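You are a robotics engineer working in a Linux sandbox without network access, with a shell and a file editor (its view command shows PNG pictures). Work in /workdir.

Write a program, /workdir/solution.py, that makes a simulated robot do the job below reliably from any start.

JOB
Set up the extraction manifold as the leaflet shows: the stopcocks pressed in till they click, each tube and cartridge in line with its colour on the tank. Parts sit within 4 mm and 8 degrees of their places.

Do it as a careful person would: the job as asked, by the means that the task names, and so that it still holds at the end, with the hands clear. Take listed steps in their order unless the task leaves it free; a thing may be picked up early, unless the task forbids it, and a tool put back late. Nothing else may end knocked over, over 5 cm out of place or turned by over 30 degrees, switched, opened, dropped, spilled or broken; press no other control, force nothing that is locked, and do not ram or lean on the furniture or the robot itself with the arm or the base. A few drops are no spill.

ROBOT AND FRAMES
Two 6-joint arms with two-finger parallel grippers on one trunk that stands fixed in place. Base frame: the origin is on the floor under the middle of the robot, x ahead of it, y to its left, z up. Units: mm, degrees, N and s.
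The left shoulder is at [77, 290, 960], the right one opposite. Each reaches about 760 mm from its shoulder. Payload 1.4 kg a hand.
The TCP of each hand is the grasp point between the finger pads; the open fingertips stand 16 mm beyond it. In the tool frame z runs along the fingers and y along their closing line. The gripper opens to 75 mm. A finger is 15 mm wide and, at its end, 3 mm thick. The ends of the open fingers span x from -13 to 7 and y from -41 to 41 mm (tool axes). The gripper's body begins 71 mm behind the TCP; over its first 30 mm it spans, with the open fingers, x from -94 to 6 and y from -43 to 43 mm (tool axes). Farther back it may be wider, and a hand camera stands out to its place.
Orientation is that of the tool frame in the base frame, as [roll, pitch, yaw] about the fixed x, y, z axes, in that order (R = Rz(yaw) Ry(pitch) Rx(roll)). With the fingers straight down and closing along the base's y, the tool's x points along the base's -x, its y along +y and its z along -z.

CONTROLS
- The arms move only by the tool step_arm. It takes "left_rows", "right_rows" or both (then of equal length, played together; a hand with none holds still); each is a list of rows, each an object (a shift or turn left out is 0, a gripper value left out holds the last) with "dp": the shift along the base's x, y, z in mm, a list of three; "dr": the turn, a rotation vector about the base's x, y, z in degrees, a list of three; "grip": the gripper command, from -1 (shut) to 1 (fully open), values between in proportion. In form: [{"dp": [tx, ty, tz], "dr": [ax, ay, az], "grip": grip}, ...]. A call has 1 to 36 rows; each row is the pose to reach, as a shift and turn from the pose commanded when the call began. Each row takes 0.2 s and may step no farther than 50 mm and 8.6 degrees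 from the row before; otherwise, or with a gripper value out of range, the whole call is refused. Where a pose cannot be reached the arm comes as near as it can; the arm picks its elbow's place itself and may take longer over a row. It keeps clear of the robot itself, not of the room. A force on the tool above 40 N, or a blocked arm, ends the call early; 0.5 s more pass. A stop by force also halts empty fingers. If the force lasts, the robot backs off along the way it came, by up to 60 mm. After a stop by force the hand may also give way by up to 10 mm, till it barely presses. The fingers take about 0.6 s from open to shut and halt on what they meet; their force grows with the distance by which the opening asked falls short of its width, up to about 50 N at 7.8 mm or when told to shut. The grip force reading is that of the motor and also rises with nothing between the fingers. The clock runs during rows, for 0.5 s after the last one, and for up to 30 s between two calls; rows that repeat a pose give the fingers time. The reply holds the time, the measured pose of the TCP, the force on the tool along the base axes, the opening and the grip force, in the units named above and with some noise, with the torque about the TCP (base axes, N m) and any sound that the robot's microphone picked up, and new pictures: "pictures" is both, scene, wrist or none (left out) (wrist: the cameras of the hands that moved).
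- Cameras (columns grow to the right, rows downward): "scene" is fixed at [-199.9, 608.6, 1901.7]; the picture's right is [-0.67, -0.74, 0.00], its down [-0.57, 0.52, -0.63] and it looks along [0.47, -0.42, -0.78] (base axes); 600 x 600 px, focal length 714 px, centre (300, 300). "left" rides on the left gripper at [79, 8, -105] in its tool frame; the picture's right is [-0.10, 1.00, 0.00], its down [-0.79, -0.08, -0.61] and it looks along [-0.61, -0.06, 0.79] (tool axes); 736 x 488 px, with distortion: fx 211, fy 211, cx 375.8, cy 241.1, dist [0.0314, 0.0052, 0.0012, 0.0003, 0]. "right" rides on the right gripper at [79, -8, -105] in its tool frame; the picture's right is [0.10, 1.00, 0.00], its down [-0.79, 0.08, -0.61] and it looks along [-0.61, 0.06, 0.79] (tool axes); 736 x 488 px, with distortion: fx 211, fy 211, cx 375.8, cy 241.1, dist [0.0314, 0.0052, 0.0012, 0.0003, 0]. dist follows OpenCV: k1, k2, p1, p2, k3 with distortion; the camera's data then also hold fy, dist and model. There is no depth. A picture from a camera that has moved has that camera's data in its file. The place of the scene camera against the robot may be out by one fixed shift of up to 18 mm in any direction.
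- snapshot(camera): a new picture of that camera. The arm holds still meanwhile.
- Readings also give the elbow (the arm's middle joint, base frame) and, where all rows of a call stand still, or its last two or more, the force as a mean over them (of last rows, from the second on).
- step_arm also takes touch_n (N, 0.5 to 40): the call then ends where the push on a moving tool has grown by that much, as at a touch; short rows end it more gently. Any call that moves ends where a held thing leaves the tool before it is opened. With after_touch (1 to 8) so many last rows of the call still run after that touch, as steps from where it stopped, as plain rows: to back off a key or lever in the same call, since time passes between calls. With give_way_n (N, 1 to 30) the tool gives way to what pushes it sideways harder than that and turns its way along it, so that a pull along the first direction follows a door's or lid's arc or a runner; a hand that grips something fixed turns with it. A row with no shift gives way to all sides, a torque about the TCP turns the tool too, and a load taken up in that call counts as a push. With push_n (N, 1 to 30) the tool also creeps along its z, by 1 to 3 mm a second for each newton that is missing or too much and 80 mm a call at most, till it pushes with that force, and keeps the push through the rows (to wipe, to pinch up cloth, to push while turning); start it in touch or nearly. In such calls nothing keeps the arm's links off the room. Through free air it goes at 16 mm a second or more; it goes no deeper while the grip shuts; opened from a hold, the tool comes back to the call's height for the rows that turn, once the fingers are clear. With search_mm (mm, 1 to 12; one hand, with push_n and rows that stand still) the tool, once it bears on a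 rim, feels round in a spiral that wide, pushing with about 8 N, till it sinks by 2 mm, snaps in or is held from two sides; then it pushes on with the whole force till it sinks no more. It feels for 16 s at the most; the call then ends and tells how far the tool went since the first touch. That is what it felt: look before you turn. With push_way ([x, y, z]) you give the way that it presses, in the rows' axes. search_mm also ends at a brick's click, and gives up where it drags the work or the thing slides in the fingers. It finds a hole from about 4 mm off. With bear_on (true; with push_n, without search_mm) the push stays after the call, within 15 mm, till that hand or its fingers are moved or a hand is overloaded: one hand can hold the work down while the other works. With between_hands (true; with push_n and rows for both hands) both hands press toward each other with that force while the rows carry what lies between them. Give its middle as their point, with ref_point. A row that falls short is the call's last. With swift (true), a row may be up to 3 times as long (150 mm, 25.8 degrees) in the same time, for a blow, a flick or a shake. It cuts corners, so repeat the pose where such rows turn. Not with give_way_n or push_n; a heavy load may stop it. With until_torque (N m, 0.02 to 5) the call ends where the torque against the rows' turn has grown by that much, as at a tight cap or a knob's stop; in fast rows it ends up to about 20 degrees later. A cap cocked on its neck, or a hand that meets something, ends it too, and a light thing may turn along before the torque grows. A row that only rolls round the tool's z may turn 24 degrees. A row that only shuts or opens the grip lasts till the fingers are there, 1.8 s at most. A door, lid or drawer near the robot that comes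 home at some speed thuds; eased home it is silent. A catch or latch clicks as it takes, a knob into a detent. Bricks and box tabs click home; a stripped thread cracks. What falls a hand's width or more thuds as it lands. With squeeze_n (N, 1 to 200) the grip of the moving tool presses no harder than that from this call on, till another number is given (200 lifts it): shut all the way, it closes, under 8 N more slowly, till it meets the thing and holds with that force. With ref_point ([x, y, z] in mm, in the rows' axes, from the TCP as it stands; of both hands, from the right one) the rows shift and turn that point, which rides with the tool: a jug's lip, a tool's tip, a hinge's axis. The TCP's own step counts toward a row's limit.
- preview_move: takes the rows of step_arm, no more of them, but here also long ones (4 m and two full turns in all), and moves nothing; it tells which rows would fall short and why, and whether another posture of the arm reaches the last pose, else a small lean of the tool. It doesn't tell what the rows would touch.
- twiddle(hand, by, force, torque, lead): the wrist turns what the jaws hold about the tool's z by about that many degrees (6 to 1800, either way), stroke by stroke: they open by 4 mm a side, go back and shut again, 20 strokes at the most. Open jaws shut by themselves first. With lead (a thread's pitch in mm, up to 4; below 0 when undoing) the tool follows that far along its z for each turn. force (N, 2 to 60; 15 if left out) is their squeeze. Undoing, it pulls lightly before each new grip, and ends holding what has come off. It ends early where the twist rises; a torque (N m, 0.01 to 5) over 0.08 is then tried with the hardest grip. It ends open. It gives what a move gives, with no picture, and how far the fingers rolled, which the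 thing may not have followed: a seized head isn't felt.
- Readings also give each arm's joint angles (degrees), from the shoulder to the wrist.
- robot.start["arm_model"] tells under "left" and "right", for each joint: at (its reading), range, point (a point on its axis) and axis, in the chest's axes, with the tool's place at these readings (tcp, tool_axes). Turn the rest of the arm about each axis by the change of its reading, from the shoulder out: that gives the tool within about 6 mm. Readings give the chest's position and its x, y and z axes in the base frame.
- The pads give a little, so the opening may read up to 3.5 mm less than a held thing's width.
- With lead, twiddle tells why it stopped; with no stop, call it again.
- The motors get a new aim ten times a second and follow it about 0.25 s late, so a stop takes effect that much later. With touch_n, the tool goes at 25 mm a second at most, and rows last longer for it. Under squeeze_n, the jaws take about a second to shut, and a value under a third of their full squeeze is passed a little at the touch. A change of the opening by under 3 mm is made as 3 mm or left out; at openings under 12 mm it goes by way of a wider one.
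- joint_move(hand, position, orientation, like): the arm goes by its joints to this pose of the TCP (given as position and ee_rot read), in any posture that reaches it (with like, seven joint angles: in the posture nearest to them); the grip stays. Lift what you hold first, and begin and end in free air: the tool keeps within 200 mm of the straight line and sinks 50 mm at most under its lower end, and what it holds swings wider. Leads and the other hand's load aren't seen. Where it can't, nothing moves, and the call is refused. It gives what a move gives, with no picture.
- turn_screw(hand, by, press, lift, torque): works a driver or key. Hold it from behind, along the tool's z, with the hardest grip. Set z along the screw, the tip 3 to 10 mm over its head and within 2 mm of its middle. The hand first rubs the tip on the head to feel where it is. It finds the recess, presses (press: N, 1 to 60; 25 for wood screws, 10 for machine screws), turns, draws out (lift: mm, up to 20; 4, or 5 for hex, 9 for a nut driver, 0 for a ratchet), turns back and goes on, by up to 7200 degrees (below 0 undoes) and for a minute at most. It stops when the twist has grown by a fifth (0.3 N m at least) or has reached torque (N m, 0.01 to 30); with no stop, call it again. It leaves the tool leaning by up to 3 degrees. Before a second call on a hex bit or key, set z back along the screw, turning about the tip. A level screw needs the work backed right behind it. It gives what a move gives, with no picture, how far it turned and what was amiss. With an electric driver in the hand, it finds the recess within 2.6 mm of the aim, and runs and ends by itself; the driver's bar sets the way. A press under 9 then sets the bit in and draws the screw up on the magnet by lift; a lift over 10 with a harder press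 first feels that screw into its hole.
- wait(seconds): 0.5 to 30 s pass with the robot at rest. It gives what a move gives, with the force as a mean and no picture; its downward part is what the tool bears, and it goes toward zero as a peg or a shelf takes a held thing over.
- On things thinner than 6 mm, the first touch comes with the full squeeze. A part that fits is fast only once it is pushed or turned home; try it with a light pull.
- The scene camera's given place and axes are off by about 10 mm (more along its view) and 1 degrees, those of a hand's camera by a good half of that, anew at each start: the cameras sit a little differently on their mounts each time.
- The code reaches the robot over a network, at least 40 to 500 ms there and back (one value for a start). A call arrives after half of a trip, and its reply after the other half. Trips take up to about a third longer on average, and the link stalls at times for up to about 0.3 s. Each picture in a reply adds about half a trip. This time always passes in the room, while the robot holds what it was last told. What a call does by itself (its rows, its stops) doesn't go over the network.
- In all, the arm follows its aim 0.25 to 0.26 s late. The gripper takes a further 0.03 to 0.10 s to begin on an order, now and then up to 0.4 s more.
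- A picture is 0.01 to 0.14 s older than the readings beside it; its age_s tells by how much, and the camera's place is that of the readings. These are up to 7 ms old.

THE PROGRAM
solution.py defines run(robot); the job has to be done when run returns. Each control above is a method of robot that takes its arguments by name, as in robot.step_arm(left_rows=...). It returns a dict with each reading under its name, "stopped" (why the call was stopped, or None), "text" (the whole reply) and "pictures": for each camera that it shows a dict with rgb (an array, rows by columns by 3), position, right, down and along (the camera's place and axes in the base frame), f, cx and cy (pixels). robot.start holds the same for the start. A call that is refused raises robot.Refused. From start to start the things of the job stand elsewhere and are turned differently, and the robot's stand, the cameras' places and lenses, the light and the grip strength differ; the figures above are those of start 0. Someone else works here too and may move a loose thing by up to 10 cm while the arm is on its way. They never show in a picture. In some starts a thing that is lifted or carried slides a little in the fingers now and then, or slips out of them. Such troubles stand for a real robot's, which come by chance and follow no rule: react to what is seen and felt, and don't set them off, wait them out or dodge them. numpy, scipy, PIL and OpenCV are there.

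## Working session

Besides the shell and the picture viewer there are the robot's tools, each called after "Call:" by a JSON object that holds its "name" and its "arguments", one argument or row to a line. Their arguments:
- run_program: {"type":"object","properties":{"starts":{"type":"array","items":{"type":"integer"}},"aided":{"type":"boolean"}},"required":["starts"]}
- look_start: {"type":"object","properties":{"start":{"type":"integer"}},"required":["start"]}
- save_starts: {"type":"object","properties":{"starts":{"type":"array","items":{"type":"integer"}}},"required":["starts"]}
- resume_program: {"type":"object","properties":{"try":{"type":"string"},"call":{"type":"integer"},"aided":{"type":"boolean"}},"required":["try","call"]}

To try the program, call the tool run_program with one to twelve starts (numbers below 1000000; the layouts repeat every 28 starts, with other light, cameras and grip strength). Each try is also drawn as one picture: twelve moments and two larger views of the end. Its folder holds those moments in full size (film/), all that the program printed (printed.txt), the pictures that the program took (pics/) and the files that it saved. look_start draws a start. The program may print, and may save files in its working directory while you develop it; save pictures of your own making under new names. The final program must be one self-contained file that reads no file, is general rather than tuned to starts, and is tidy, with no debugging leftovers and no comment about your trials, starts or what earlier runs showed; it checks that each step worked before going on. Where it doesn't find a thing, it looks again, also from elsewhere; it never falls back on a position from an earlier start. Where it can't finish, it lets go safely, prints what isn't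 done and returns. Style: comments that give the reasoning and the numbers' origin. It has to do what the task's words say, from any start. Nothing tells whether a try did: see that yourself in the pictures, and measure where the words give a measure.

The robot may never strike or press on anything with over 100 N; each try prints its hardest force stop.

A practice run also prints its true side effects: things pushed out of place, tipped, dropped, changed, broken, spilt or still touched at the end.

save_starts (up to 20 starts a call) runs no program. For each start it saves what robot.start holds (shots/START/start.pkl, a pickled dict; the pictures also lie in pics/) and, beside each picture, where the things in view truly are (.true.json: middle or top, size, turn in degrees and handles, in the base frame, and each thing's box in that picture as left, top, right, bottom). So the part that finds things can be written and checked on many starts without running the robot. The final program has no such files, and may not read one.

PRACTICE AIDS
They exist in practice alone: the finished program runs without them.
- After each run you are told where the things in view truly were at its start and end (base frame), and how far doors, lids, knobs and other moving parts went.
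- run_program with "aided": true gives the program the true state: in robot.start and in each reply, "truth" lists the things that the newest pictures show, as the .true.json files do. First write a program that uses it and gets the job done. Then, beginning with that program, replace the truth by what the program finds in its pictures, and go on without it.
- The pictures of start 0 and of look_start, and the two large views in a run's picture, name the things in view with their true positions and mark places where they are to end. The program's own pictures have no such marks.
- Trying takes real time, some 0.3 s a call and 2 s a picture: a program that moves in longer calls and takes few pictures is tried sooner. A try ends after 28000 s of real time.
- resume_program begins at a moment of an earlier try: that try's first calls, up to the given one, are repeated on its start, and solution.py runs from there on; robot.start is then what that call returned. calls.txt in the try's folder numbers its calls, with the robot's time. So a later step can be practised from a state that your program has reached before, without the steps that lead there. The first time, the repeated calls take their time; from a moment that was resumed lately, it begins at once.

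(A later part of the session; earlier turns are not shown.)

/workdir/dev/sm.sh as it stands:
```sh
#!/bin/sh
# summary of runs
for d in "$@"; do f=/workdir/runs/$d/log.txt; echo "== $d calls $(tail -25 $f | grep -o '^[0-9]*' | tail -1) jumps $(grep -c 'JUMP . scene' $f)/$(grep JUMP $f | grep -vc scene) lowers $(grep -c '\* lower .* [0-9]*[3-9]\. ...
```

Call:
{"name": "run_program", "arguments": {
  "starts": [15,16,17,18,19,20,21,22,23,24,25,26],
  "aided": true
}}

```text
start 15: the program ran to its end; ended at 2123 s after 997 calls; force stops 0; side effects: none; picture: runs/013_start15/film.png
truly, at the start (base frame, mm): manifold tank middle [551.0, 28.0, 802.0], turned -92.0 degrees; manifold rack middle [566.0, -255.0, 803.0], turned -82.0 degrees; manifold lid middle [403.0, 375.0, 780.0], turned -96.0 degrees; collection tube middle [521.0, 302.0, 798.0], turned -96.0 degrees; collection tube middle [533.0, 422.0, 798.0], turned -96.0 degrees; collection tube middle [537.0, 462.0, 798.0], turned -96.0 degrees; collection tube middle [525.0, 342.0, 798.0], turned -96.0 degrees; collection tube middle [517.0, 263.0, 798.0], turned -96.0 degrees; collection tube middle [529.0, 382.0, 798.0], turned -96.0 degrees; extraction cartridge middle [454.0, -250.0, 785.0], turned -82.0 degrees; extraction cartridge middle [470.0, -369.0, 785.0], turned -82.0 degrees; extraction cartridge middle [460.0, -289.0, 785.0], turned -82.0 degrees; extraction cartridge middle [444.0, -170.0, 785.0], turned -82.0 degrees; extraction cartridge middle [449.0, -210.0, 785.0], turned -82.0 degrees; extraction cartridge middle [465.0, -329.0, 785.0], turned -82.0 degrees; stopcock middle [376.0, -179.0, 768.0], turned -82.0 degrees
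truly, at the end (base frame, mm): manifold tank middle [551.0, 28.0, 802.0], turned -92.0 degrees; manifold rack middle [565.0, 40.0, 803.0], turned -92.0 degrees; manifold lid middle [564.0, 40.0, 869.0], turned -92.0 degrees; collection tube middle [568.0, 104.0, 804.0], turned -112.0 degrees; collection tube middle [568.0, 135.0, 804.0], turned -101.0 degrees; collection tube middle [567.0, 73.0, 804.0], turned -131.0 degrees; collection tube middle [563.0, 6.0, 804.0], turned -104.0 degrees; collection tube middle [561.0, -54.0, 804.0], turned -152.0 degrees; collection tube middle [562.0, -24.0, 804.0], turned -122.0 degrees; extraction cartridge middle [567.0, 135.0, 937.0], turned -53.0 degrees; extraction cartridge middle [566.0, 104.0, 937.0], turned -21.0 degrees; extraction cartridge middle [563.0, 7.0, 937.0], turned -47.0 degrees; extraction cartridge middle [565.0, 74.0, 937.0], turned -30.0 degrees; extraction cartridge middle [561.0, -23.0, 937.0], turned -44.0 degrees; extraction cartridge middle [561.0, -53.0, 937.0], turned -21.0 degrees; stopcock middle [556.0, -53.0, 892.0], turned -92.0 degrees
408 Setback: the stopcock has not clicked
479 Setback: the stopcock has not clicked
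570 Setback: the stopcock has not clicked
real 3202

start 16: the program ran to its end; ended at 1581 s after 964 calls; force stops 0; side effects: none; picture: runs/013_start16/film.png
truly, at the start (base frame, mm): manifold tank middle [541.0, 50.0, 802.0], turned -71.0 degrees; manifold rack middle [558.0, -268.0, 803.0], turned -84.0 degrees; manifold lid middle [416.0, 358.0, 780.0], turned -86.0 degrees; collection tube middle [545.0, 307.0, 798.0], turned -86.0 degrees; collection tube middle [537.0, 426.0, 798.0], turned -86.0 degrees; collection tube middle [534.0, 466.0, 798.0], turned -86.0 degrees; collection tube middle [542.0, 347.0, 798.0], turned -86.0 degrees; collection tube middle [548.0, 267.0, 798.0], turned -86.0 degrees; collection tube middle [539.0, 386.0, 798.0], turned -86.0 degrees; extraction cartridge middle [447.0, -261.0, 785.0], turned -84.0 degrees; extraction cartridge middle [460.0, -380.0, 785.0], turned -84.0 degrees; extraction cartridge middle [451.0, -300.0, 785.0], turned -84.0 degrees; extraction cartridge middle [438.0, -181.0, 785.0], turned -84.0 degrees; extraction cartridge middle [442.0, -221.0, 785.0], turned -84.0 degrees; extraction cartridge middle [456.0, -340.0, 785.0], turned -84.0 degrees; stopcock middle [370.0, -189.0, 768.0], turned -84.0 degrees
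truly, at the end (base frame, mm): manifold tank middle [541.0, 50.0, 802.0], turned -71.0 degrees; manifold rack middle [551.0, 64.0, 803.0], turned -71.0 degrees; manifold lid middle [550.0, 67.0, 869.0], turned -71.0 degrees; collection tube middle [532.0, 126.0, 804.0], turned -132.0 degrees; collection tube middle [522.0, 154.0, 804.0], turned -173.0 degrees; collection tube middle [541.0, 96.0, 804.0], turned -121.0 degrees; collection tube middle [563.0, 32.0, 804.0], turned -152.0 degrees; collection tube middle [581.0, -24.0, 804.0], turned -151.0 degrees; collection tube middle [572.0, 4.0, 804.0], turned -173.0 degrees; extraction cartridge middle [521.0, 156.0, 937.0], turned -39.0 degrees; extraction cartridge middle [530.0, 128.0, 937.0], turned -5.0 degrees; extraction cartridge middle [561.0, 35.0, 937.0], turned -39.0 degrees; extraction cartridge middle [540.0, 99.0, 937.0], turned -22.0 degrees; extraction cartridge middle [571.0, 6.0, 937.0], turned -33.0 degrees; extraction cartridge middle [580.0, -23.0, 937.0], turned -9.0 degrees; stopcock middle [577.0, -24.0, 892.0], turned -72.0 degrees
348 Setback: the lid has slipped out of the fingers
493 Setback: the stopcock has not clicked
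real 2707

start 17: the program ran to its end; ended at 1613 s after 972 calls; force stops 0; side effects: none; picture: runs/013_start17/film.png
truly, at the start (base frame, mm): manifold tank middle [537.0, 59.0, 802.0], turned -96.0 degrees; manifold rack middle [595.0, -287.0, 803.0], turned -97.0 degrees; manifold lid middle [457.0, 368.0, 780.0], turned -90.0 degrees; collection tube middle [581.0, 307.0, 798.0], turned -90.0 degrees; collection tube middle [582.0, 427.0, 798.0], turned -90.0 degrees; collection tube middle [583.0, 467.0, 798.0], turned -90.0 degrees; collection tube middle [582.0, 347.0, 798.0], turned -90.0 degrees; collection tube middle [581.0, 267.0, 798.0], turned -90.0 degrees; collection tube middle [582.0, 387.0, 798.0], turned -90.0 degrees; extraction cartridge middle [488.0, -254.0, 785.0], turned -97.0 degrees; extraction cartridge middle [474.0, -373.0, 785.0], turned -97.0 degrees; extraction cartridge middle [483.0, -294.0, 785.0], turned -97.0 degrees; extraction cartridge middle [497.0, -175.0, 785.0], turned -97.0 degrees; extraction cartridge middle [493.0, -214.0, 785.0], turned -97.0 degrees; extraction cartridge middle [478.0, -334.0, 785.0], turned -97.0 degrees; stopcock middle [429.0, -167.0, 768.0], turned -97.0 degrees
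truly, at the end (base frame, mm): manifold tank middle [537.0, 59.0, 802.0], turned -96.0 degrees; manifold rack middle [551.0, 69.0, 803.0], turned -96.0 degrees; manifold lid middle [549.0, 67.0, 869.0], turned -96.0 degrees; collection tube middle [559.0, 133.0, 804.0], turned -96.0 degrees; collection tube middle [562.0, 162.0, 804.0], turned -97.0 degrees; collection tube middle [556.0, 103.0, 804.0], turned -126.0 degrees; collection tube middle [548.0, 35.0, 804.0], turned -117.0 degrees; collection tube middle [542.0, -24.0, 804.0], turned -157.0 degrees; collection tube middle [544.0, 5.0, 804.0], turned -117.0 degrees; extraction cartridge middle [560.0, 161.0, 937.0], turned -59.0 degrees; extraction cartridge middle [556.0, 131.0, 937.0], turned -43.0 degrees; extraction cartridge middle [546.0, 34.0, 937.0], turned -74.0 degrees; extraction cartridge middle [553.0, 101.0, 937.0], turned -46.0 degrees; extraction cartridge middle [543.0, 3.0, 937.0], turned -50.0 degrees; extraction cartridge middle [540.0, -26.0, 937.0], turned -27.0 degrees; stopcock middle [535.0, -26.0, 892.0], turned -96.0 degrees
real 2689

start 18: the program ran to its end; ended at 1826 s after 1026 calls; force stops 0; side effects: none; picture: runs/013_start18/film.png
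truly, at the start (base frame, mm): manifold tank middle [551.0, 31.0, 802.0], turned -93.0 degrees; manifold rack middle [551.0, -266.0, 803.0], turned -91.0 degrees; manifold lid middle [404.0, 375.0, 780.0], turned -93.0 degrees; collection tube middle [526.0, 309.0, 798.0], turned -93.0 degrees; collection tube middle [532.0, 429.0, 798.0], turned -93.0 degrees; collection tube middle [534.0, 469.0, 798.0], turned -93.0 degrees; collection tube middle [528.0, 349.0, 798.0], turned -93.0 degrees; collection tube middle [524.0, 269.0, 798.0], turned -93.0 degrees; collection tube middle [530.0, 389.0, 798.0], turned -93.0 degrees; extraction cartridge middle [442.0, -244.0, 785.0], turned -91.0 degrees; extraction cartridge middle [440.0, -364.0, 785.0], turned -91.0 degrees; extraction cartridge middle [441.0, -284.0, 785.0], turned -91.0 degrees; extraction cartridge middle [443.0, -164.0, 785.0], turned -91.0 degrees; extraction cartridge middle [442.0, -204.0, 785.0], turned -91.0 degrees; extraction cartridge middle [441.0, -324.0, 785.0], turned -91.0 degrees; stopcock middle [374.0, -164.0, 768.0], turned -91.0 degrees
truly, at the end (base frame, mm): manifold tank middle [550.0, 31.0, 802.0], turned -93.0 degrees; manifold rack middle [565.0, 42.0, 803.0], turned -93.0 degrees; manifold lid middle [563.0, 43.0, 869.0], turned -94.0 degrees; collection tube middle [569.0, 106.0, 804.0], turned -103.0 degrees; collection tube middle [571.0, 136.0, 804.0], turned -103.0 degrees; collection tube middle [567.0, 76.0, 804.0], turned -122.0 degrees; collection tube middle [564.0, 8.0, 804.0], turned -113.0 degrees; collection tube middle [560.0, -52.0, 804.0], turned -154.0 degrees; collection tube middle [562.0, -22.0, 804.0], turned -105.0 degrees; extraction cartridge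 middle [569.0, 137.0, 937.0], turned -53.0 degrees; extraction cartridge middle [567.0, 107.0, 937.0], turned -25.0 degrees; extraction cartridge middle [561.0, 9.0, 937.0], turned -61.0 degrees; extraction cartridge middle [566.0, 77.0, 937.0], turned -55.0 degrees; extraction cartridge middle [559.0, -21.0, 937.0], turned -56.0 degrees; extraction cartridge middle [557.0, -51.0, 937.0], turned -33.0 degrees; stopcock middle [553.0, -51.0, 892.0], turned -93.0 degrees
489 Setback: the stopcock has not clicked
635 Setback: the stopcock has not clicked
real 2971

start 19: the program ran to its end; ended at 1847 s after 958 calls; force stops 0; side effects: none; picture: runs/013_start19/film.png
truly, at the start (base frame, mm): manifold tank middle [506.0, 39.0, 802.0], turned -93.0 degrees; manifold rack middle [557.0, -271.0, 803.0], turned -88.0 degrees; manifold lid middle [417.0, 356.0, 780.0], turned -85.0 degrees; collection tube middle [547.0, 308.0, 798.0], turned -85.0 degrees; collection tube middle [536.0, 428.0, 798.0], turned -85.0 degrees; collection tube middle [532.0, 467.0, 798.0], turned -85.0 degrees; collection tube middle [544.0, 348.0, 798.0], turned -85.0 degrees; collection tube middle [551.0, 268.0, 798.0], turned -85.0 degrees; collection tube middle [540.0, 388.0, 798.0], turned -85.0 degrees; extraction cartridge middle [446.0, -254.0, 785.0], turned -88.0 degrees; extraction cartridge middle [450.0, -374.0, 785.0], turned -88.0 degrees; extraction cartridge middle [448.0, -294.0, 785.0], turned -88.0 degrees; extraction cartridge middle [444.0, -174.0, 785.0], turned -88.0 degrees; extraction cartridge middle [445.0, -214.0, 785.0], turned -88.0 degrees; extraction cartridge middle [449.0, -334.0, 785.0], turned -88.0 degrees; stopcock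 middle [375.0, -176.0, 768.0], turned -88.0 degrees
truly, at the end (base frame, mm): manifold tank middle [505.0, 39.0, 802.0], turned -93.0 degrees; manifold rack middle [519.0, 49.0, 803.0], turned -93.0 degrees; manifold lid middle [518.0, 48.0, 869.0], turned -93.0 degrees; collection tube middle [522.0, 114.0, 804.0], turned -103.0 degrees; collection tube middle [525.0, 143.0, 804.0], turned -93.0 degrees; collection tube middle [520.0, 84.0, 804.0], turned -124.0 degrees; collection tube middle [518.0, 15.0, 804.0], turned -103.0 degrees; collection tube middle [513.0, -44.0, 804.0], turned -173.0 degrees; collection tube middle [515.0, -14.0, 804.0], turned -113.0 degrees; extraction cartridge middle [522.0, 142.0, 937.0], turned -46.0 degrees; extraction cartridge middle [521.0, 113.0, 937.0], turned -22.0 degrees; extraction cartridge middle [517.0, 14.0, 937.0], turned -53.0 degrees; extraction cartridge middle [520.0, 82.0, 937.0], turned -46.0 degrees; extraction cartridge middle [515.0, -16.0, 937.0], turned -35.0 degrees; extraction cartridge middle [513.0, -46.0, 937.0], turned -9.0 degrees; stopcock middle [509.0, -45.0, 892.0], turned -94.0 degrees
479 Setback: the stopcock has not clicked
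real 2872

start 20: the program ran to its end; ended at 653 s after 369 calls; force stops 0; side effects: none; picture: runs/013_start20/film.png
truly, at the start (base frame, mm): manifold tank middle [551.0, 49.0, 802.0], turned -114.0 degrees; manifold rack middle [548.0, -282.0, 803.0], turned -97.0 degrees; manifold lid middle [416.0, 359.0, 780.0], turned -86.0 degrees; collection tube middle [545.0, 308.0, 798.0], turned -86.0 degrees; collection tube middle [537.0, 427.0, 798.0], turned -86.0 degrees; collection tube middle [534.0, 467.0, 798.0], turned -86.0 degrees; collection tube middle [542.0, 347.0, 798.0], turned -86.0 degrees; collection tube middle [547.0, 268.0, 798.0], turned -86.0 degrees; collection tube middle [539.0, 387.0, 798.0], turned -86.0 degrees; extraction cartridge middle [441.0, -249.0, 785.0], turned -97.0 degrees; extraction cartridge middle [428.0, -368.0, 785.0], turned -97.0 degrees; extraction cartridge middle [437.0, -289.0, 785.0], turned -97.0 degrees; extraction cartridge middle [451.0, -170.0, 785.0], turned -97.0 degrees; extraction cartridge middle [446.0, -209.0, 785.0], turned -97.0 degrees; extraction cartridge middle [432.0, -328.0, 785.0], turned -97.0 degrees; stopcock middle [382.0, -162.0, 768.0], turned -97.0 degrees
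truly, at the end (base frame, mm): manifold tank middle [551.0, 49.0, 802.0], turned -114.0 degrees; manifold rack middle [568.0, 53.0, 803.0], turned -114.0 degrees; manifold lid middle [567.0, 54.0, 869.0], turned -114.0 degrees; collection tube middle [594.0, 112.0, 804.0], turned -114.0 degrees; collection tube middle [606.0, 139.0, 804.0], turned -114.0 degrees; collection tube middle [582.0, 84.0, 804.0], turned -133.0 degrees; collection tube middle [555.0, 22.0, 804.0], turned -124.0 degrees; collection tube middle [530.0, -34.0, 804.0], turned -112.0 degrees; collection tube middle [543.0, -6.0, 804.0], turned -124.0 degrees; extraction cartridge middle [441.0, -249.0, 785.0], turned -97.0 degrees; extraction cartridge middle [428.0, -368.0, 785.0], turned -97.0 degrees; extraction cartridge middle [437.0, -289.0, 785.0], turned -97.0 degrees; extraction cartridge middle [451.0, -170.0, 785.0], turned -97.0 degrees; extraction cartridge middle [446.0, -209.0, 785.0], turned -97.0 degrees; extraction cartridge middle [432.0, -328.0, 785.0], turned -97.0 degrees; stopcock middle [382.0, -162.0, 768.0], turned -97.0 degrees
367 Setback: the stopcock or its place is out of reach
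367 Setback: the stopcock or its place is out of reach
367 Setback: the stopcock or its place is out of reach
367 Setback: the stopcock or its place is out of reach
367 Setback: the stopcock or its place is out of reach
367 Setback: the stopcock or its place is out of reach
367 Given up: the stopcock or its place is out of reach
369 Not done: part 9 of 20, a stopcock, is not in its place
369 Not done: part 10 of 20, a stopcock, is not in its place
369 Not done: part 11 of 20, a stopcock, is not in its place
369 Not done: part 12 of 20, a stopcock, is not in its place
369 Not done: part 13 of 20, a stopcock, is not in its place
369 Not done: part 14 of 20, a stopcock, is not in its place
369 Not done: part 15 of 20, a cartridge, is not in its place
369 Not done: part 16 of 20, a cartridge, is not in its place
369 Not done: part 17 of 20, a cartridge, is not in its place
369 Not done: part 18 of 20, a cartridge, is not in its place
369 Not done: part 19 of 20, a cartridge, is not in its place
369 Not done: part 20 of 20, a cartridge, is not in its place
real 1154

start 21: the program ran to its end; ended at 1673 s after 903 calls; force stops 0; side effects: none; picture: runs/013_start21/film.png
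truly, at the start (base frame, mm): manifold tank middle [507.0, 6.0, 802.0], turned -78.0 degrees; manifold rack middle [604.0, -312.0, 803.0], turned -90.0 degrees; manifold lid middle [461.0, 317.0, 780.0], turned -90.0 degrees; collection tube middle [586.0, 257.0, 798.0], turned -90.0 degrees; collection tube middle [586.0, 377.0, 798.0], turned -90.0 degrees; collection tube middle [586.0, 417.0, 798.0], turned -90.0 degrees; collection tube middle [586.0, 297.0, 798.0], turned -90.0 degrees; collection tube middle [586.0, 217.0, 798.0], turned -90.0 degrees; collection tube middle [586.0, 337.0, 798.0], turned -90.0 degrees; extraction cartridge middle [494.0, -292.0, 785.0], turned -90.0 degrees; extraction cartridge middle [493.0, -412.0, 785.0], turned -90.0 degrees; extraction cartridge middle [494.0, -332.0, 785.0], turned -90.0 degrees; extraction cartridge middle [494.0, -212.0, 785.0], turned -90.0 degrees; extraction cartridge middle [494.0, -252.0, 785.0], turned -90.0 degrees; extraction cartridge middle [494.0, -372.0, 785.0], turned -90.0 degrees; stopcock middle [425.0, -212.0, 768.0], turned -90.0 degrees
truly, at the end (base frame, mm): manifold tank middle [507.0, 6.0, 802.0], turned -78.0 degrees; manifold rack middle [519.0, 20.0, 803.0], turned -78.0 degrees; manifold lid middle [519.0, 20.0, 869.0], turned -78.0 degrees; collection tube middle [506.0, 84.0, 804.0], turned -138.0 degrees; collection tube middle [498.0, 112.0, 804.0], turned 179.0 degrees; collection tube middle [512.0, 53.0, 804.0], turned -118.0 degrees; collection tube middle [527.0, -13.0, 804.0], turned -148.0 degrees; collection tube middle [539.0, -71.0, 804.0], turned -157.0 degrees; collection tube middle [533.0, -42.0, 804.0], turned -168.0 degrees; extraction cartridge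 middle [498.0, 111.0, 937.0], turned -52.0 degrees; extraction cartridge middle [505.0, 82.0, 937.0], turned -2.0 degrees; extraction cartridge middle [526.0, -13.0, 937.0], turned -57.0 degrees; extraction cartridge middle [511.0, 53.0, 937.0], turned -28.0 degrees; extraction cartridge middle [532.0, -42.0, 937.0], turned -31.0 degrees; extraction cartridge middle [539.0, -72.0, 937.0], turned -6.0 degrees; stopcock middle [535.0, -73.0, 892.0], turned -78.0 degrees
real 2763

start 22: the program ran to its end; ended at 1551 s after 922 calls; force stops 0; side effects: none; picture: runs/013_start22/film.png
truly, at the start (base frame, mm): manifold tank middle [516.0, 57.0, 802.0], turned -90.0 degrees; manifold rack middle [622.0, -242.0, 803.0], turned -89.0 degrees; manifold lid middle [461.0, 376.0, 780.0], turned -94.0 degrees; collection tube middle [582.0, 307.0, 798.0], turned -94.0 degrees; collection tube middle [590.0, 427.0, 798.0], turned -94.0 degrees; collection tube middle [593.0, 467.0, 798.0], turned -94.0 degrees; collection tube middle [585.0, 347.0, 798.0], turned -94.0 degrees; collection tube middle [579.0, 267.0, 798.0], turned -94.0 degrees; collection tube middle [588.0, 387.0, 798.0], turned -94.0 degrees; extraction cartridge middle [512.0, -225.0, 785.0], turned -89.0 degrees; extraction cartridge middle [514.0, -345.0, 785.0], turned -89.0 degrees; extraction cartridge middle [513.0, -265.0, 785.0], turned -89.0 degrees; extraction cartridge middle [510.0, -145.0, 785.0], turned -89.0 degrees; extraction cartridge middle [511.0, -185.0, 785.0], turned -89.0 degrees; extraction cartridge middle [514.0, -305.0, 785.0], turned -89.0 degrees; stopcock middle [441.0, -146.0, 768.0], turned -89.0 degrees
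truly, at the end (base frame, mm): manifold tank middle [516.0, 57.0, 802.0], turned -90.0 degrees; manifold rack middle [530.0, 69.0, 803.0], turned -89.0 degrees; manifold lid middle [530.0, 69.0, 869.0], turned -90.0 degrees; collection tube middle [529.0, 133.0, 804.0], turned -99.0 degrees; collection tube middle [529.0, 164.0, 804.0], turned 171.0 degrees; collection tube middle [530.0, 103.0, 804.0], turned -139.0 degrees; collection tube middle [530.0, 36.0, 804.0], turned -120.0 degrees; collection tube middle [531.0, -24.0, 804.0], turned -180.0 degrees; collection tube middle [531.0, 5.0, 804.0], turned -110.0 degrees; extraction cartridge middle [529.0, 163.0, 937.0], turned -51.0 degrees; extraction cartridge middle [530.0, 133.0, 937.0], turned -10.0 degrees; extraction cartridge middle [530.0, 36.0, 937.0], turned -58.0 degrees; extraction cartridge middle [530.0, 103.0, 937.0], turned -45.0 degrees; extraction cartridge middle [530.0, 5.0, 937.0], turned -40.0 degrees; extraction cartridge middle [531.0, -25.0, 937.0], turned -21.0 degrees; stopcock middle [527.0, -25.0, 892.0], turned -91.0 degrees
real 2675

start 23: the program ran to its end; ended at 1531 s after 917 calls; force stops 0; side effects: none; picture: runs/013_start23/film.png
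truly, at the start (base frame, mm): manifold tank middle [518.0, 36.0, 802.0], turned -77.0 degrees; manifold rack middle [598.0, -273.0, 803.0], turned -89.0 degrees; manifold lid middle [463.0, 375.0, 780.0], turned -97.0 degrees; collection tube middle [580.0, 300.0, 798.0], turned -97.0 degrees; collection tube middle [594.0, 420.0, 798.0], turned -97.0 degrees; collection tube middle [599.0, 459.0, 798.0], turned -97.0 degrees; collection tube middle [584.0, 340.0, 798.0], turned -97.0 degrees; collection tube middle [575.0, 261.0, 798.0], turned -97.0 degrees; collection tube middle [589.0, 380.0, 798.0], turned -97.0 degrees; extraction cartridge middle [488.0, -256.0, 785.0], turned -89.0 degrees; extraction cartridge middle [491.0, -376.0, 785.0], turned -89.0 degrees; extraction cartridge middle [489.0, -296.0, 785.0], turned -89.0 degrees; extraction cartridge middle [486.0, -176.0, 785.0], turned -89.0 degrees; extraction cartridge middle [487.0, -216.0, 785.0], turned -89.0 degrees; extraction cartridge middle [490.0, -336.0, 785.0], turned -89.0 degrees; stopcock middle [417.0, -178.0, 768.0], turned -89.0 degrees
truly, at the end (base frame, mm): manifold tank middle [518.0, 35.0, 802.0], turned -77.0 degrees; manifold rack middle [529.0, 50.0, 803.0], turned -77.0 degrees; manifold lid middle [528.0, 49.0, 869.0], turned -78.0 degrees; collection tube middle [514.0, 113.0, 804.0], turned -157.0 degrees; collection tube middle [507.0, 142.0, 804.0], turned 174.0 degrees; collection tube middle [522.0, 84.0, 804.0], turned -106.0 degrees; collection tube middle [537.0, 17.0, 804.0], turned -157.0 degrees; collection tube middle [551.0, -41.0, 804.0], turned -167.0 degrees; collection tube middle [544.0, -13.0, 804.0], turned 173.0 degrees; extraction cartridge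 middle [508.0, 141.0, 937.0], turned -48.0 degrees; extraction cartridge middle [514.0, 111.0, 937.0], turned -8.0 degrees; extraction cartridge middle [535.0, 15.0, 937.0], turned -59.0 degrees; extraction cartridge middle [521.0, 82.0, 937.0], turned -32.0 degrees; extraction cartridge middle [542.0, -14.0, 937.0], turned -29.0 degrees; extraction cartridge middle [549.0, -43.0, 937.0], turned -6.0 degrees; stopcock middle [545.0, -44.0, 892.0], turned -78.0 degrees
23 Setback: the rack is not where it should be
real 2582

start 24: the program ran to its end; ended at 1563 s after 872 calls; force stops 0; side effects: none; picture: runs/013_start24/film.png
truly, at the start (base frame, mm): manifold tank middle [503.0, 53.0, 802.0], turned -97.0 degrees; manifold rack middle [604.0, -266.0, 803.0], turned -89.0 degrees; manifold lid middle [456.0, 355.0, 780.0], turned -88.0 degrees; collection tube middle [583.0, 299.0, 798.0], turned -88.0 degrees; collection tube middle [579.0, 419.0, 798.0], turned -88.0 degrees; collection tube middle [577.0, 459.0, 798.0], turned -88.0 degrees; collection tube middle [581.0, 339.0, 798.0], turned -88.0 degrees; collection tube middle [584.0, 259.0, 798.0], turned -88.0 degrees; collection tube middle [580.0, 379.0, 798.0], turned -88.0 degrees; extraction cartridge middle [494.0, -247.0, 785.0], turned -89.0 degrees; extraction cartridge middle [495.0, -367.0, 785.0], turned -89.0 degrees; extraction cartridge middle [495.0, -287.0, 785.0], turned -89.0 degrees; extraction cartridge middle [493.0, -167.0, 785.0], turned -89.0 degrees; extraction cartridge middle [494.0, -207.0, 785.0], turned -89.0 degrees; extraction cartridge middle [495.0, -327.0, 785.0], turned -89.0 degrees; stopcock middle [424.0, -168.0, 768.0], turned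 -89.0 degrees
truly, at the end (base frame, mm): manifold tank middle [503.0, 53.0, 802.0], turned -97.0 degrees; manifold rack middle [519.0, 62.0, 803.0], turned -97.0 degrees; manifold lid middle [519.0, 61.0, 869.0], turned -97.0 degrees; collection tube middle [526.0, 125.0, 804.0], turned -97.0 degrees; collection tube middle [529.0, 155.0, 804.0], turned -107.0 degrees; collection tube middle [522.0, 95.0, 804.0], turned -127.0 degrees; collection tube middle [515.0, 28.0, 804.0], turned -107.0 degrees; collection tube middle [508.0, -32.0, 804.0], turned -165.0 degrees; collection tube middle [511.0, -3.0, 804.0], turned -117.0 degrees; extraction cartridge middle [530.0, 154.0, 937.0], turned -50.0 degrees; extraction cartridge middle [526.0, 124.0, 937.0], turned -34.0 degrees; extraction cartridge middle [515.0, 27.0, 937.0], turned -58.0 degrees; extraction cartridge middle [523.0, 95.0, 937.0], turned -36.0 degrees; extraction cartridge middle [511.0, -3.0, 937.0], turned -40.0 degrees; extraction cartridge middle [508.0, -33.0, 937.0], turned -28.0 degrees; stopcock middle [503.0, -32.0, 892.0], turned -97.0 degrees
real 2565

start 25: the program ran to its end; ended at 140 s after 59 calls; force stops 8, the hardest at 40 N; side effects: none; picture: runs/013_start25/film.png
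truly, at the start (base frame, mm): manifold tank middle [516.0, 60.0, 802.0], turned -87.0 degrees; manifold rack middle [610.0, -264.0, 803.0], turned -97.0 degrees; manifold lid middle [463.0, 379.0, 780.0], turned -102.0 degrees; collection tube middle [574.0, 295.0, 798.0], turned -102.0 degrees; collection tube middle [598.0, 412.0, 798.0], turned -102.0 degrees; collection tube middle [606.0, 451.0, 798.0], turned -102.0 degrees; collection tube middle [582.0, 334.0, 798.0], turned -102.0 degrees; collection tube middle [565.0, 255.0, 798.0], turned -102.0 degrees; collection tube middle [590.0, 373.0, 798.0], turned -102.0 degrees; extraction cartridge middle [503.0, -231.0, 785.0], turned -97.0 degrees; extraction cartridge middle [489.0, -350.0, 785.0], turned -97.0 degrees; extraction cartridge middle [498.0, -271.0, 785.0], turned -97.0 degrees; extraction cartridge middle [512.0, -152.0, 785.0], turned -97.0 degrees; extraction cartridge middle [507.0, -191.0, 785.0], turned -97.0 degrees; extraction cartridge middle [494.0, -311.0, 785.0], turned -97.0 degrees; stopcock middle [443.0, -144.0, 768.0], turned -97.0 degrees
truly, at the end (base frame, mm): manifold tank middle [515.0, 60.0, 802.0], turned -87.0 degrees; manifold rack middle [539.0, 70.0, 901.0], turned -98.0 degrees; manifold lid middle [463.0, 379.0, 780.0], turned -102.0 degrees; collection tube middle [574.0, 295.0, 798.0], turned -102.0 degrees; collection tube middle [598.0, 412.0, 798.0], turned -102.0 degrees; collection tube middle [606.0, 451.0, 798.0], turned -102.0 degrees; collection tube middle [582.0, 334.0, 798.0], turned -102.0 degrees; collection tube middle [565.0, 255.0, 798.0], turned -102.0 degrees; collection tube middle [590.0, 373.0, 798.0], turned -102.0 degrees;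 extraction cartridge middle [503.0, -231.0, 785.0], turned -97.0 degrees; extraction cartridge middle [489.0, -350.0, 785.0], turned -97.0 degrees; extraction cartridge middle [498.0, -271.0, 785.0], turned -97.0 degrees; extraction cartridge middle [512.0, -152.0, 785.0], turned -97.0 degrees; extraction cartridge middle [507.0, -191.0, 785.0], turned -97.0 degrees; extraction cartridge middle [494.0, -311.0, 785.0], turned -97.0 degrees; stopcock middle [443.0, -144.0, 768.0], turned -97.0 degrees
46 Setback: the right hand is blocked
47 Setback: the right hand has met something on its way
48 Setback: the right hand has met something on its way
49 Setback: the right hand has met something on its way
50 Setback: the right hand has met something on its way
51 Setback: the right hand has met something on its way
51 Given up: the right hand has met something on its way
57 Setback: the right hand has met something on its way
59 Not done: part 1 of 20, a rack, is not in its place
59 Not done: part 2 of 20, a tube, is not in its place
59 Not done: part 3 of 20, a tube, is not in its place
59 Not done: part 4 of 20, a tube, is not in its place
59 Not done: part 5 of 20, a tube, is not in its place
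59 Not done: part 6 of 20, a tube, is not in its place
59 Not done: part 7 of 20, a tube, is not in its place
59 Not done: part 8 of 20, a lid, is not in its place
59 Not done: part 9 of 20, a stopcock, is not in its place
59 Not done: part 10 of 20, a stopcock, is not in its place
59 Not done: part 11 of 20, a stopcock, is not in its place
59 Not done: part 12 of 20, a stopcock, is not in its place
59 Not done: part 13 of 20, a stopcock, is not in its place
59 Not done: part 14 of 20, a stopcock, is not in its place
59 Not done: part 15 of 20, a cartridge, is not in its place
59 Not done: part 16 of 20, a cartridge, is not in its place
59 Not done: part 17 of 20, a cartridge, is not in its place
59 Not done: part 18 of 20, a cartridge, is not in its place
59 Not done: part 19 of 20, a cartridge, is not in its place
59 Not done: part 20 of 20, a cartridge, is not in its place
real 371

start 26: the program ran to its end; ended at 1093 s after 574 calls; force stops 8, the hardest at 40 N; side effects: none; picture: runs/013_start26/film.png
truly, at the start (base frame, mm): manifold tank middle [531.0, 39.0, 802.0], turned -87.0 degrees; manifold rack middle [596.0, -283.0, 803.0], turned -94.0 degrees; manifold lid middle [453.0, 359.0, 780.0], turned -88.0 degrees; collection tube middle [580.0, 304.0, 798.0], turned -88.0 degrees; collection tube middle [575.0, 424.0, 798.0], turned -88.0 degrees; collection tube middle [573.0, 464.0, 798.0], turned -88.0 degrees; collection tube middle [578.0, 344.0, 798.0], turned -88.0 degrees; collection tube middle [582.0, 264.0, 798.0], turned -88.0 degrees; collection tube middle [577.0, 384.0, 798.0], turned -88.0 degrees; extraction cartridge middle [487.0, -255.0, 785.0], turned -94.0 degrees; extraction cartridge middle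 [479.0, -375.0, 785.0], turned -94.0 degrees; extraction cartridge middle [484.0, -295.0, 785.0], turned -94.0 degrees; extraction cartridge middle [493.0, -175.0, 785.0], turned -94.0 degrees; extraction cartridge middle [490.0, -215.0, 785.0], turned -94.0 degrees; extraction cartridge middle [481.0, -335.0, 785.0], turned -94.0 degrees; stopcock middle [424.0, -170.0, 768.0], turned -94.0 degrees
truly, at the end (base frame, mm): manifold tank middle [531.0, 40.0, 802.0], turned -87.0 degrees; manifold rack middle [545.0, 52.0, 803.0], turned -87.0 degrees; manifold lid middle [545.0, 52.0, 869.0], turned -87.0 degrees; collection tube middle [542.0, 115.0, 804.0], turned -97.0 degrees; collection tube middle [540.0, 145.0, 804.0], turned -87.0 degrees; collection tube middle [543.0, 86.0, 804.0], turned -108.0 degrees; collection tube middle [547.0, 18.0, 804.0], turned -87.0 degrees; collection tube middle [550.0, -42.0, 804.0], turned -136.0 degrees; collection tube middle [549.0, -12.0, 804.0], turned -118.0 degrees; extraction cartridge middle [487.0, -255.0, 785.0], turned -94.0 degrees; extraction cartridge middle [479.0, -375.0, 785.0], turned -94.0 degrees; extraction cartridge middle [484.0, -295.0, 785.0], turned -94.0 degrees; extraction cartridge middle [493.0, -175.0, 785.0], turned -94.0 degrees; extraction cartridge middle [490.0, -215.0, 785.0], turned -94.0 degrees; extraction cartridge middle [481.0, -335.0, 785.0], turned -94.0 degrees; stopcock middle [424.0, -170.0, 768.0], turned -94.0 degrees
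422 Setback: the stopcock has not clicked
537 Setback: the right hand is blocked
548 Setback: the right hand is blocked
550 Setback: the right hand has met something on its way
552 Setback: the right hand has met something on its way
553 Setback: the right hand has met something on its way
556 Setback: the right hand has met something on its way
556 Given up: the right hand has met something on its way
571 Setback: the right hand has met something on its way
574 Not done: part 11 of 20, a stopcock, is not in its place
574 Not done: part 12 of 20, a stopcock, is not in its place
574 Not done: part 13 of 20, a stopcock, is not in its place
574 Not done: part 14 of 20, a stopcock, is not in its place
574 Not done: part 15 of 20, a cartridge, is not in its place
574 Not done: part 16 of 20, a cartridge, is not in its place
574 Not done: part 17 of 20, a cartridge, is not in its place
574 Not done: part 18 of 20, a cartridge, is not in its place
574 Not done: part 19 of 20, a cartridge, is not in its place
574 Not done: part 20 of 20, a cartridge, is not in its place
real 1789
```

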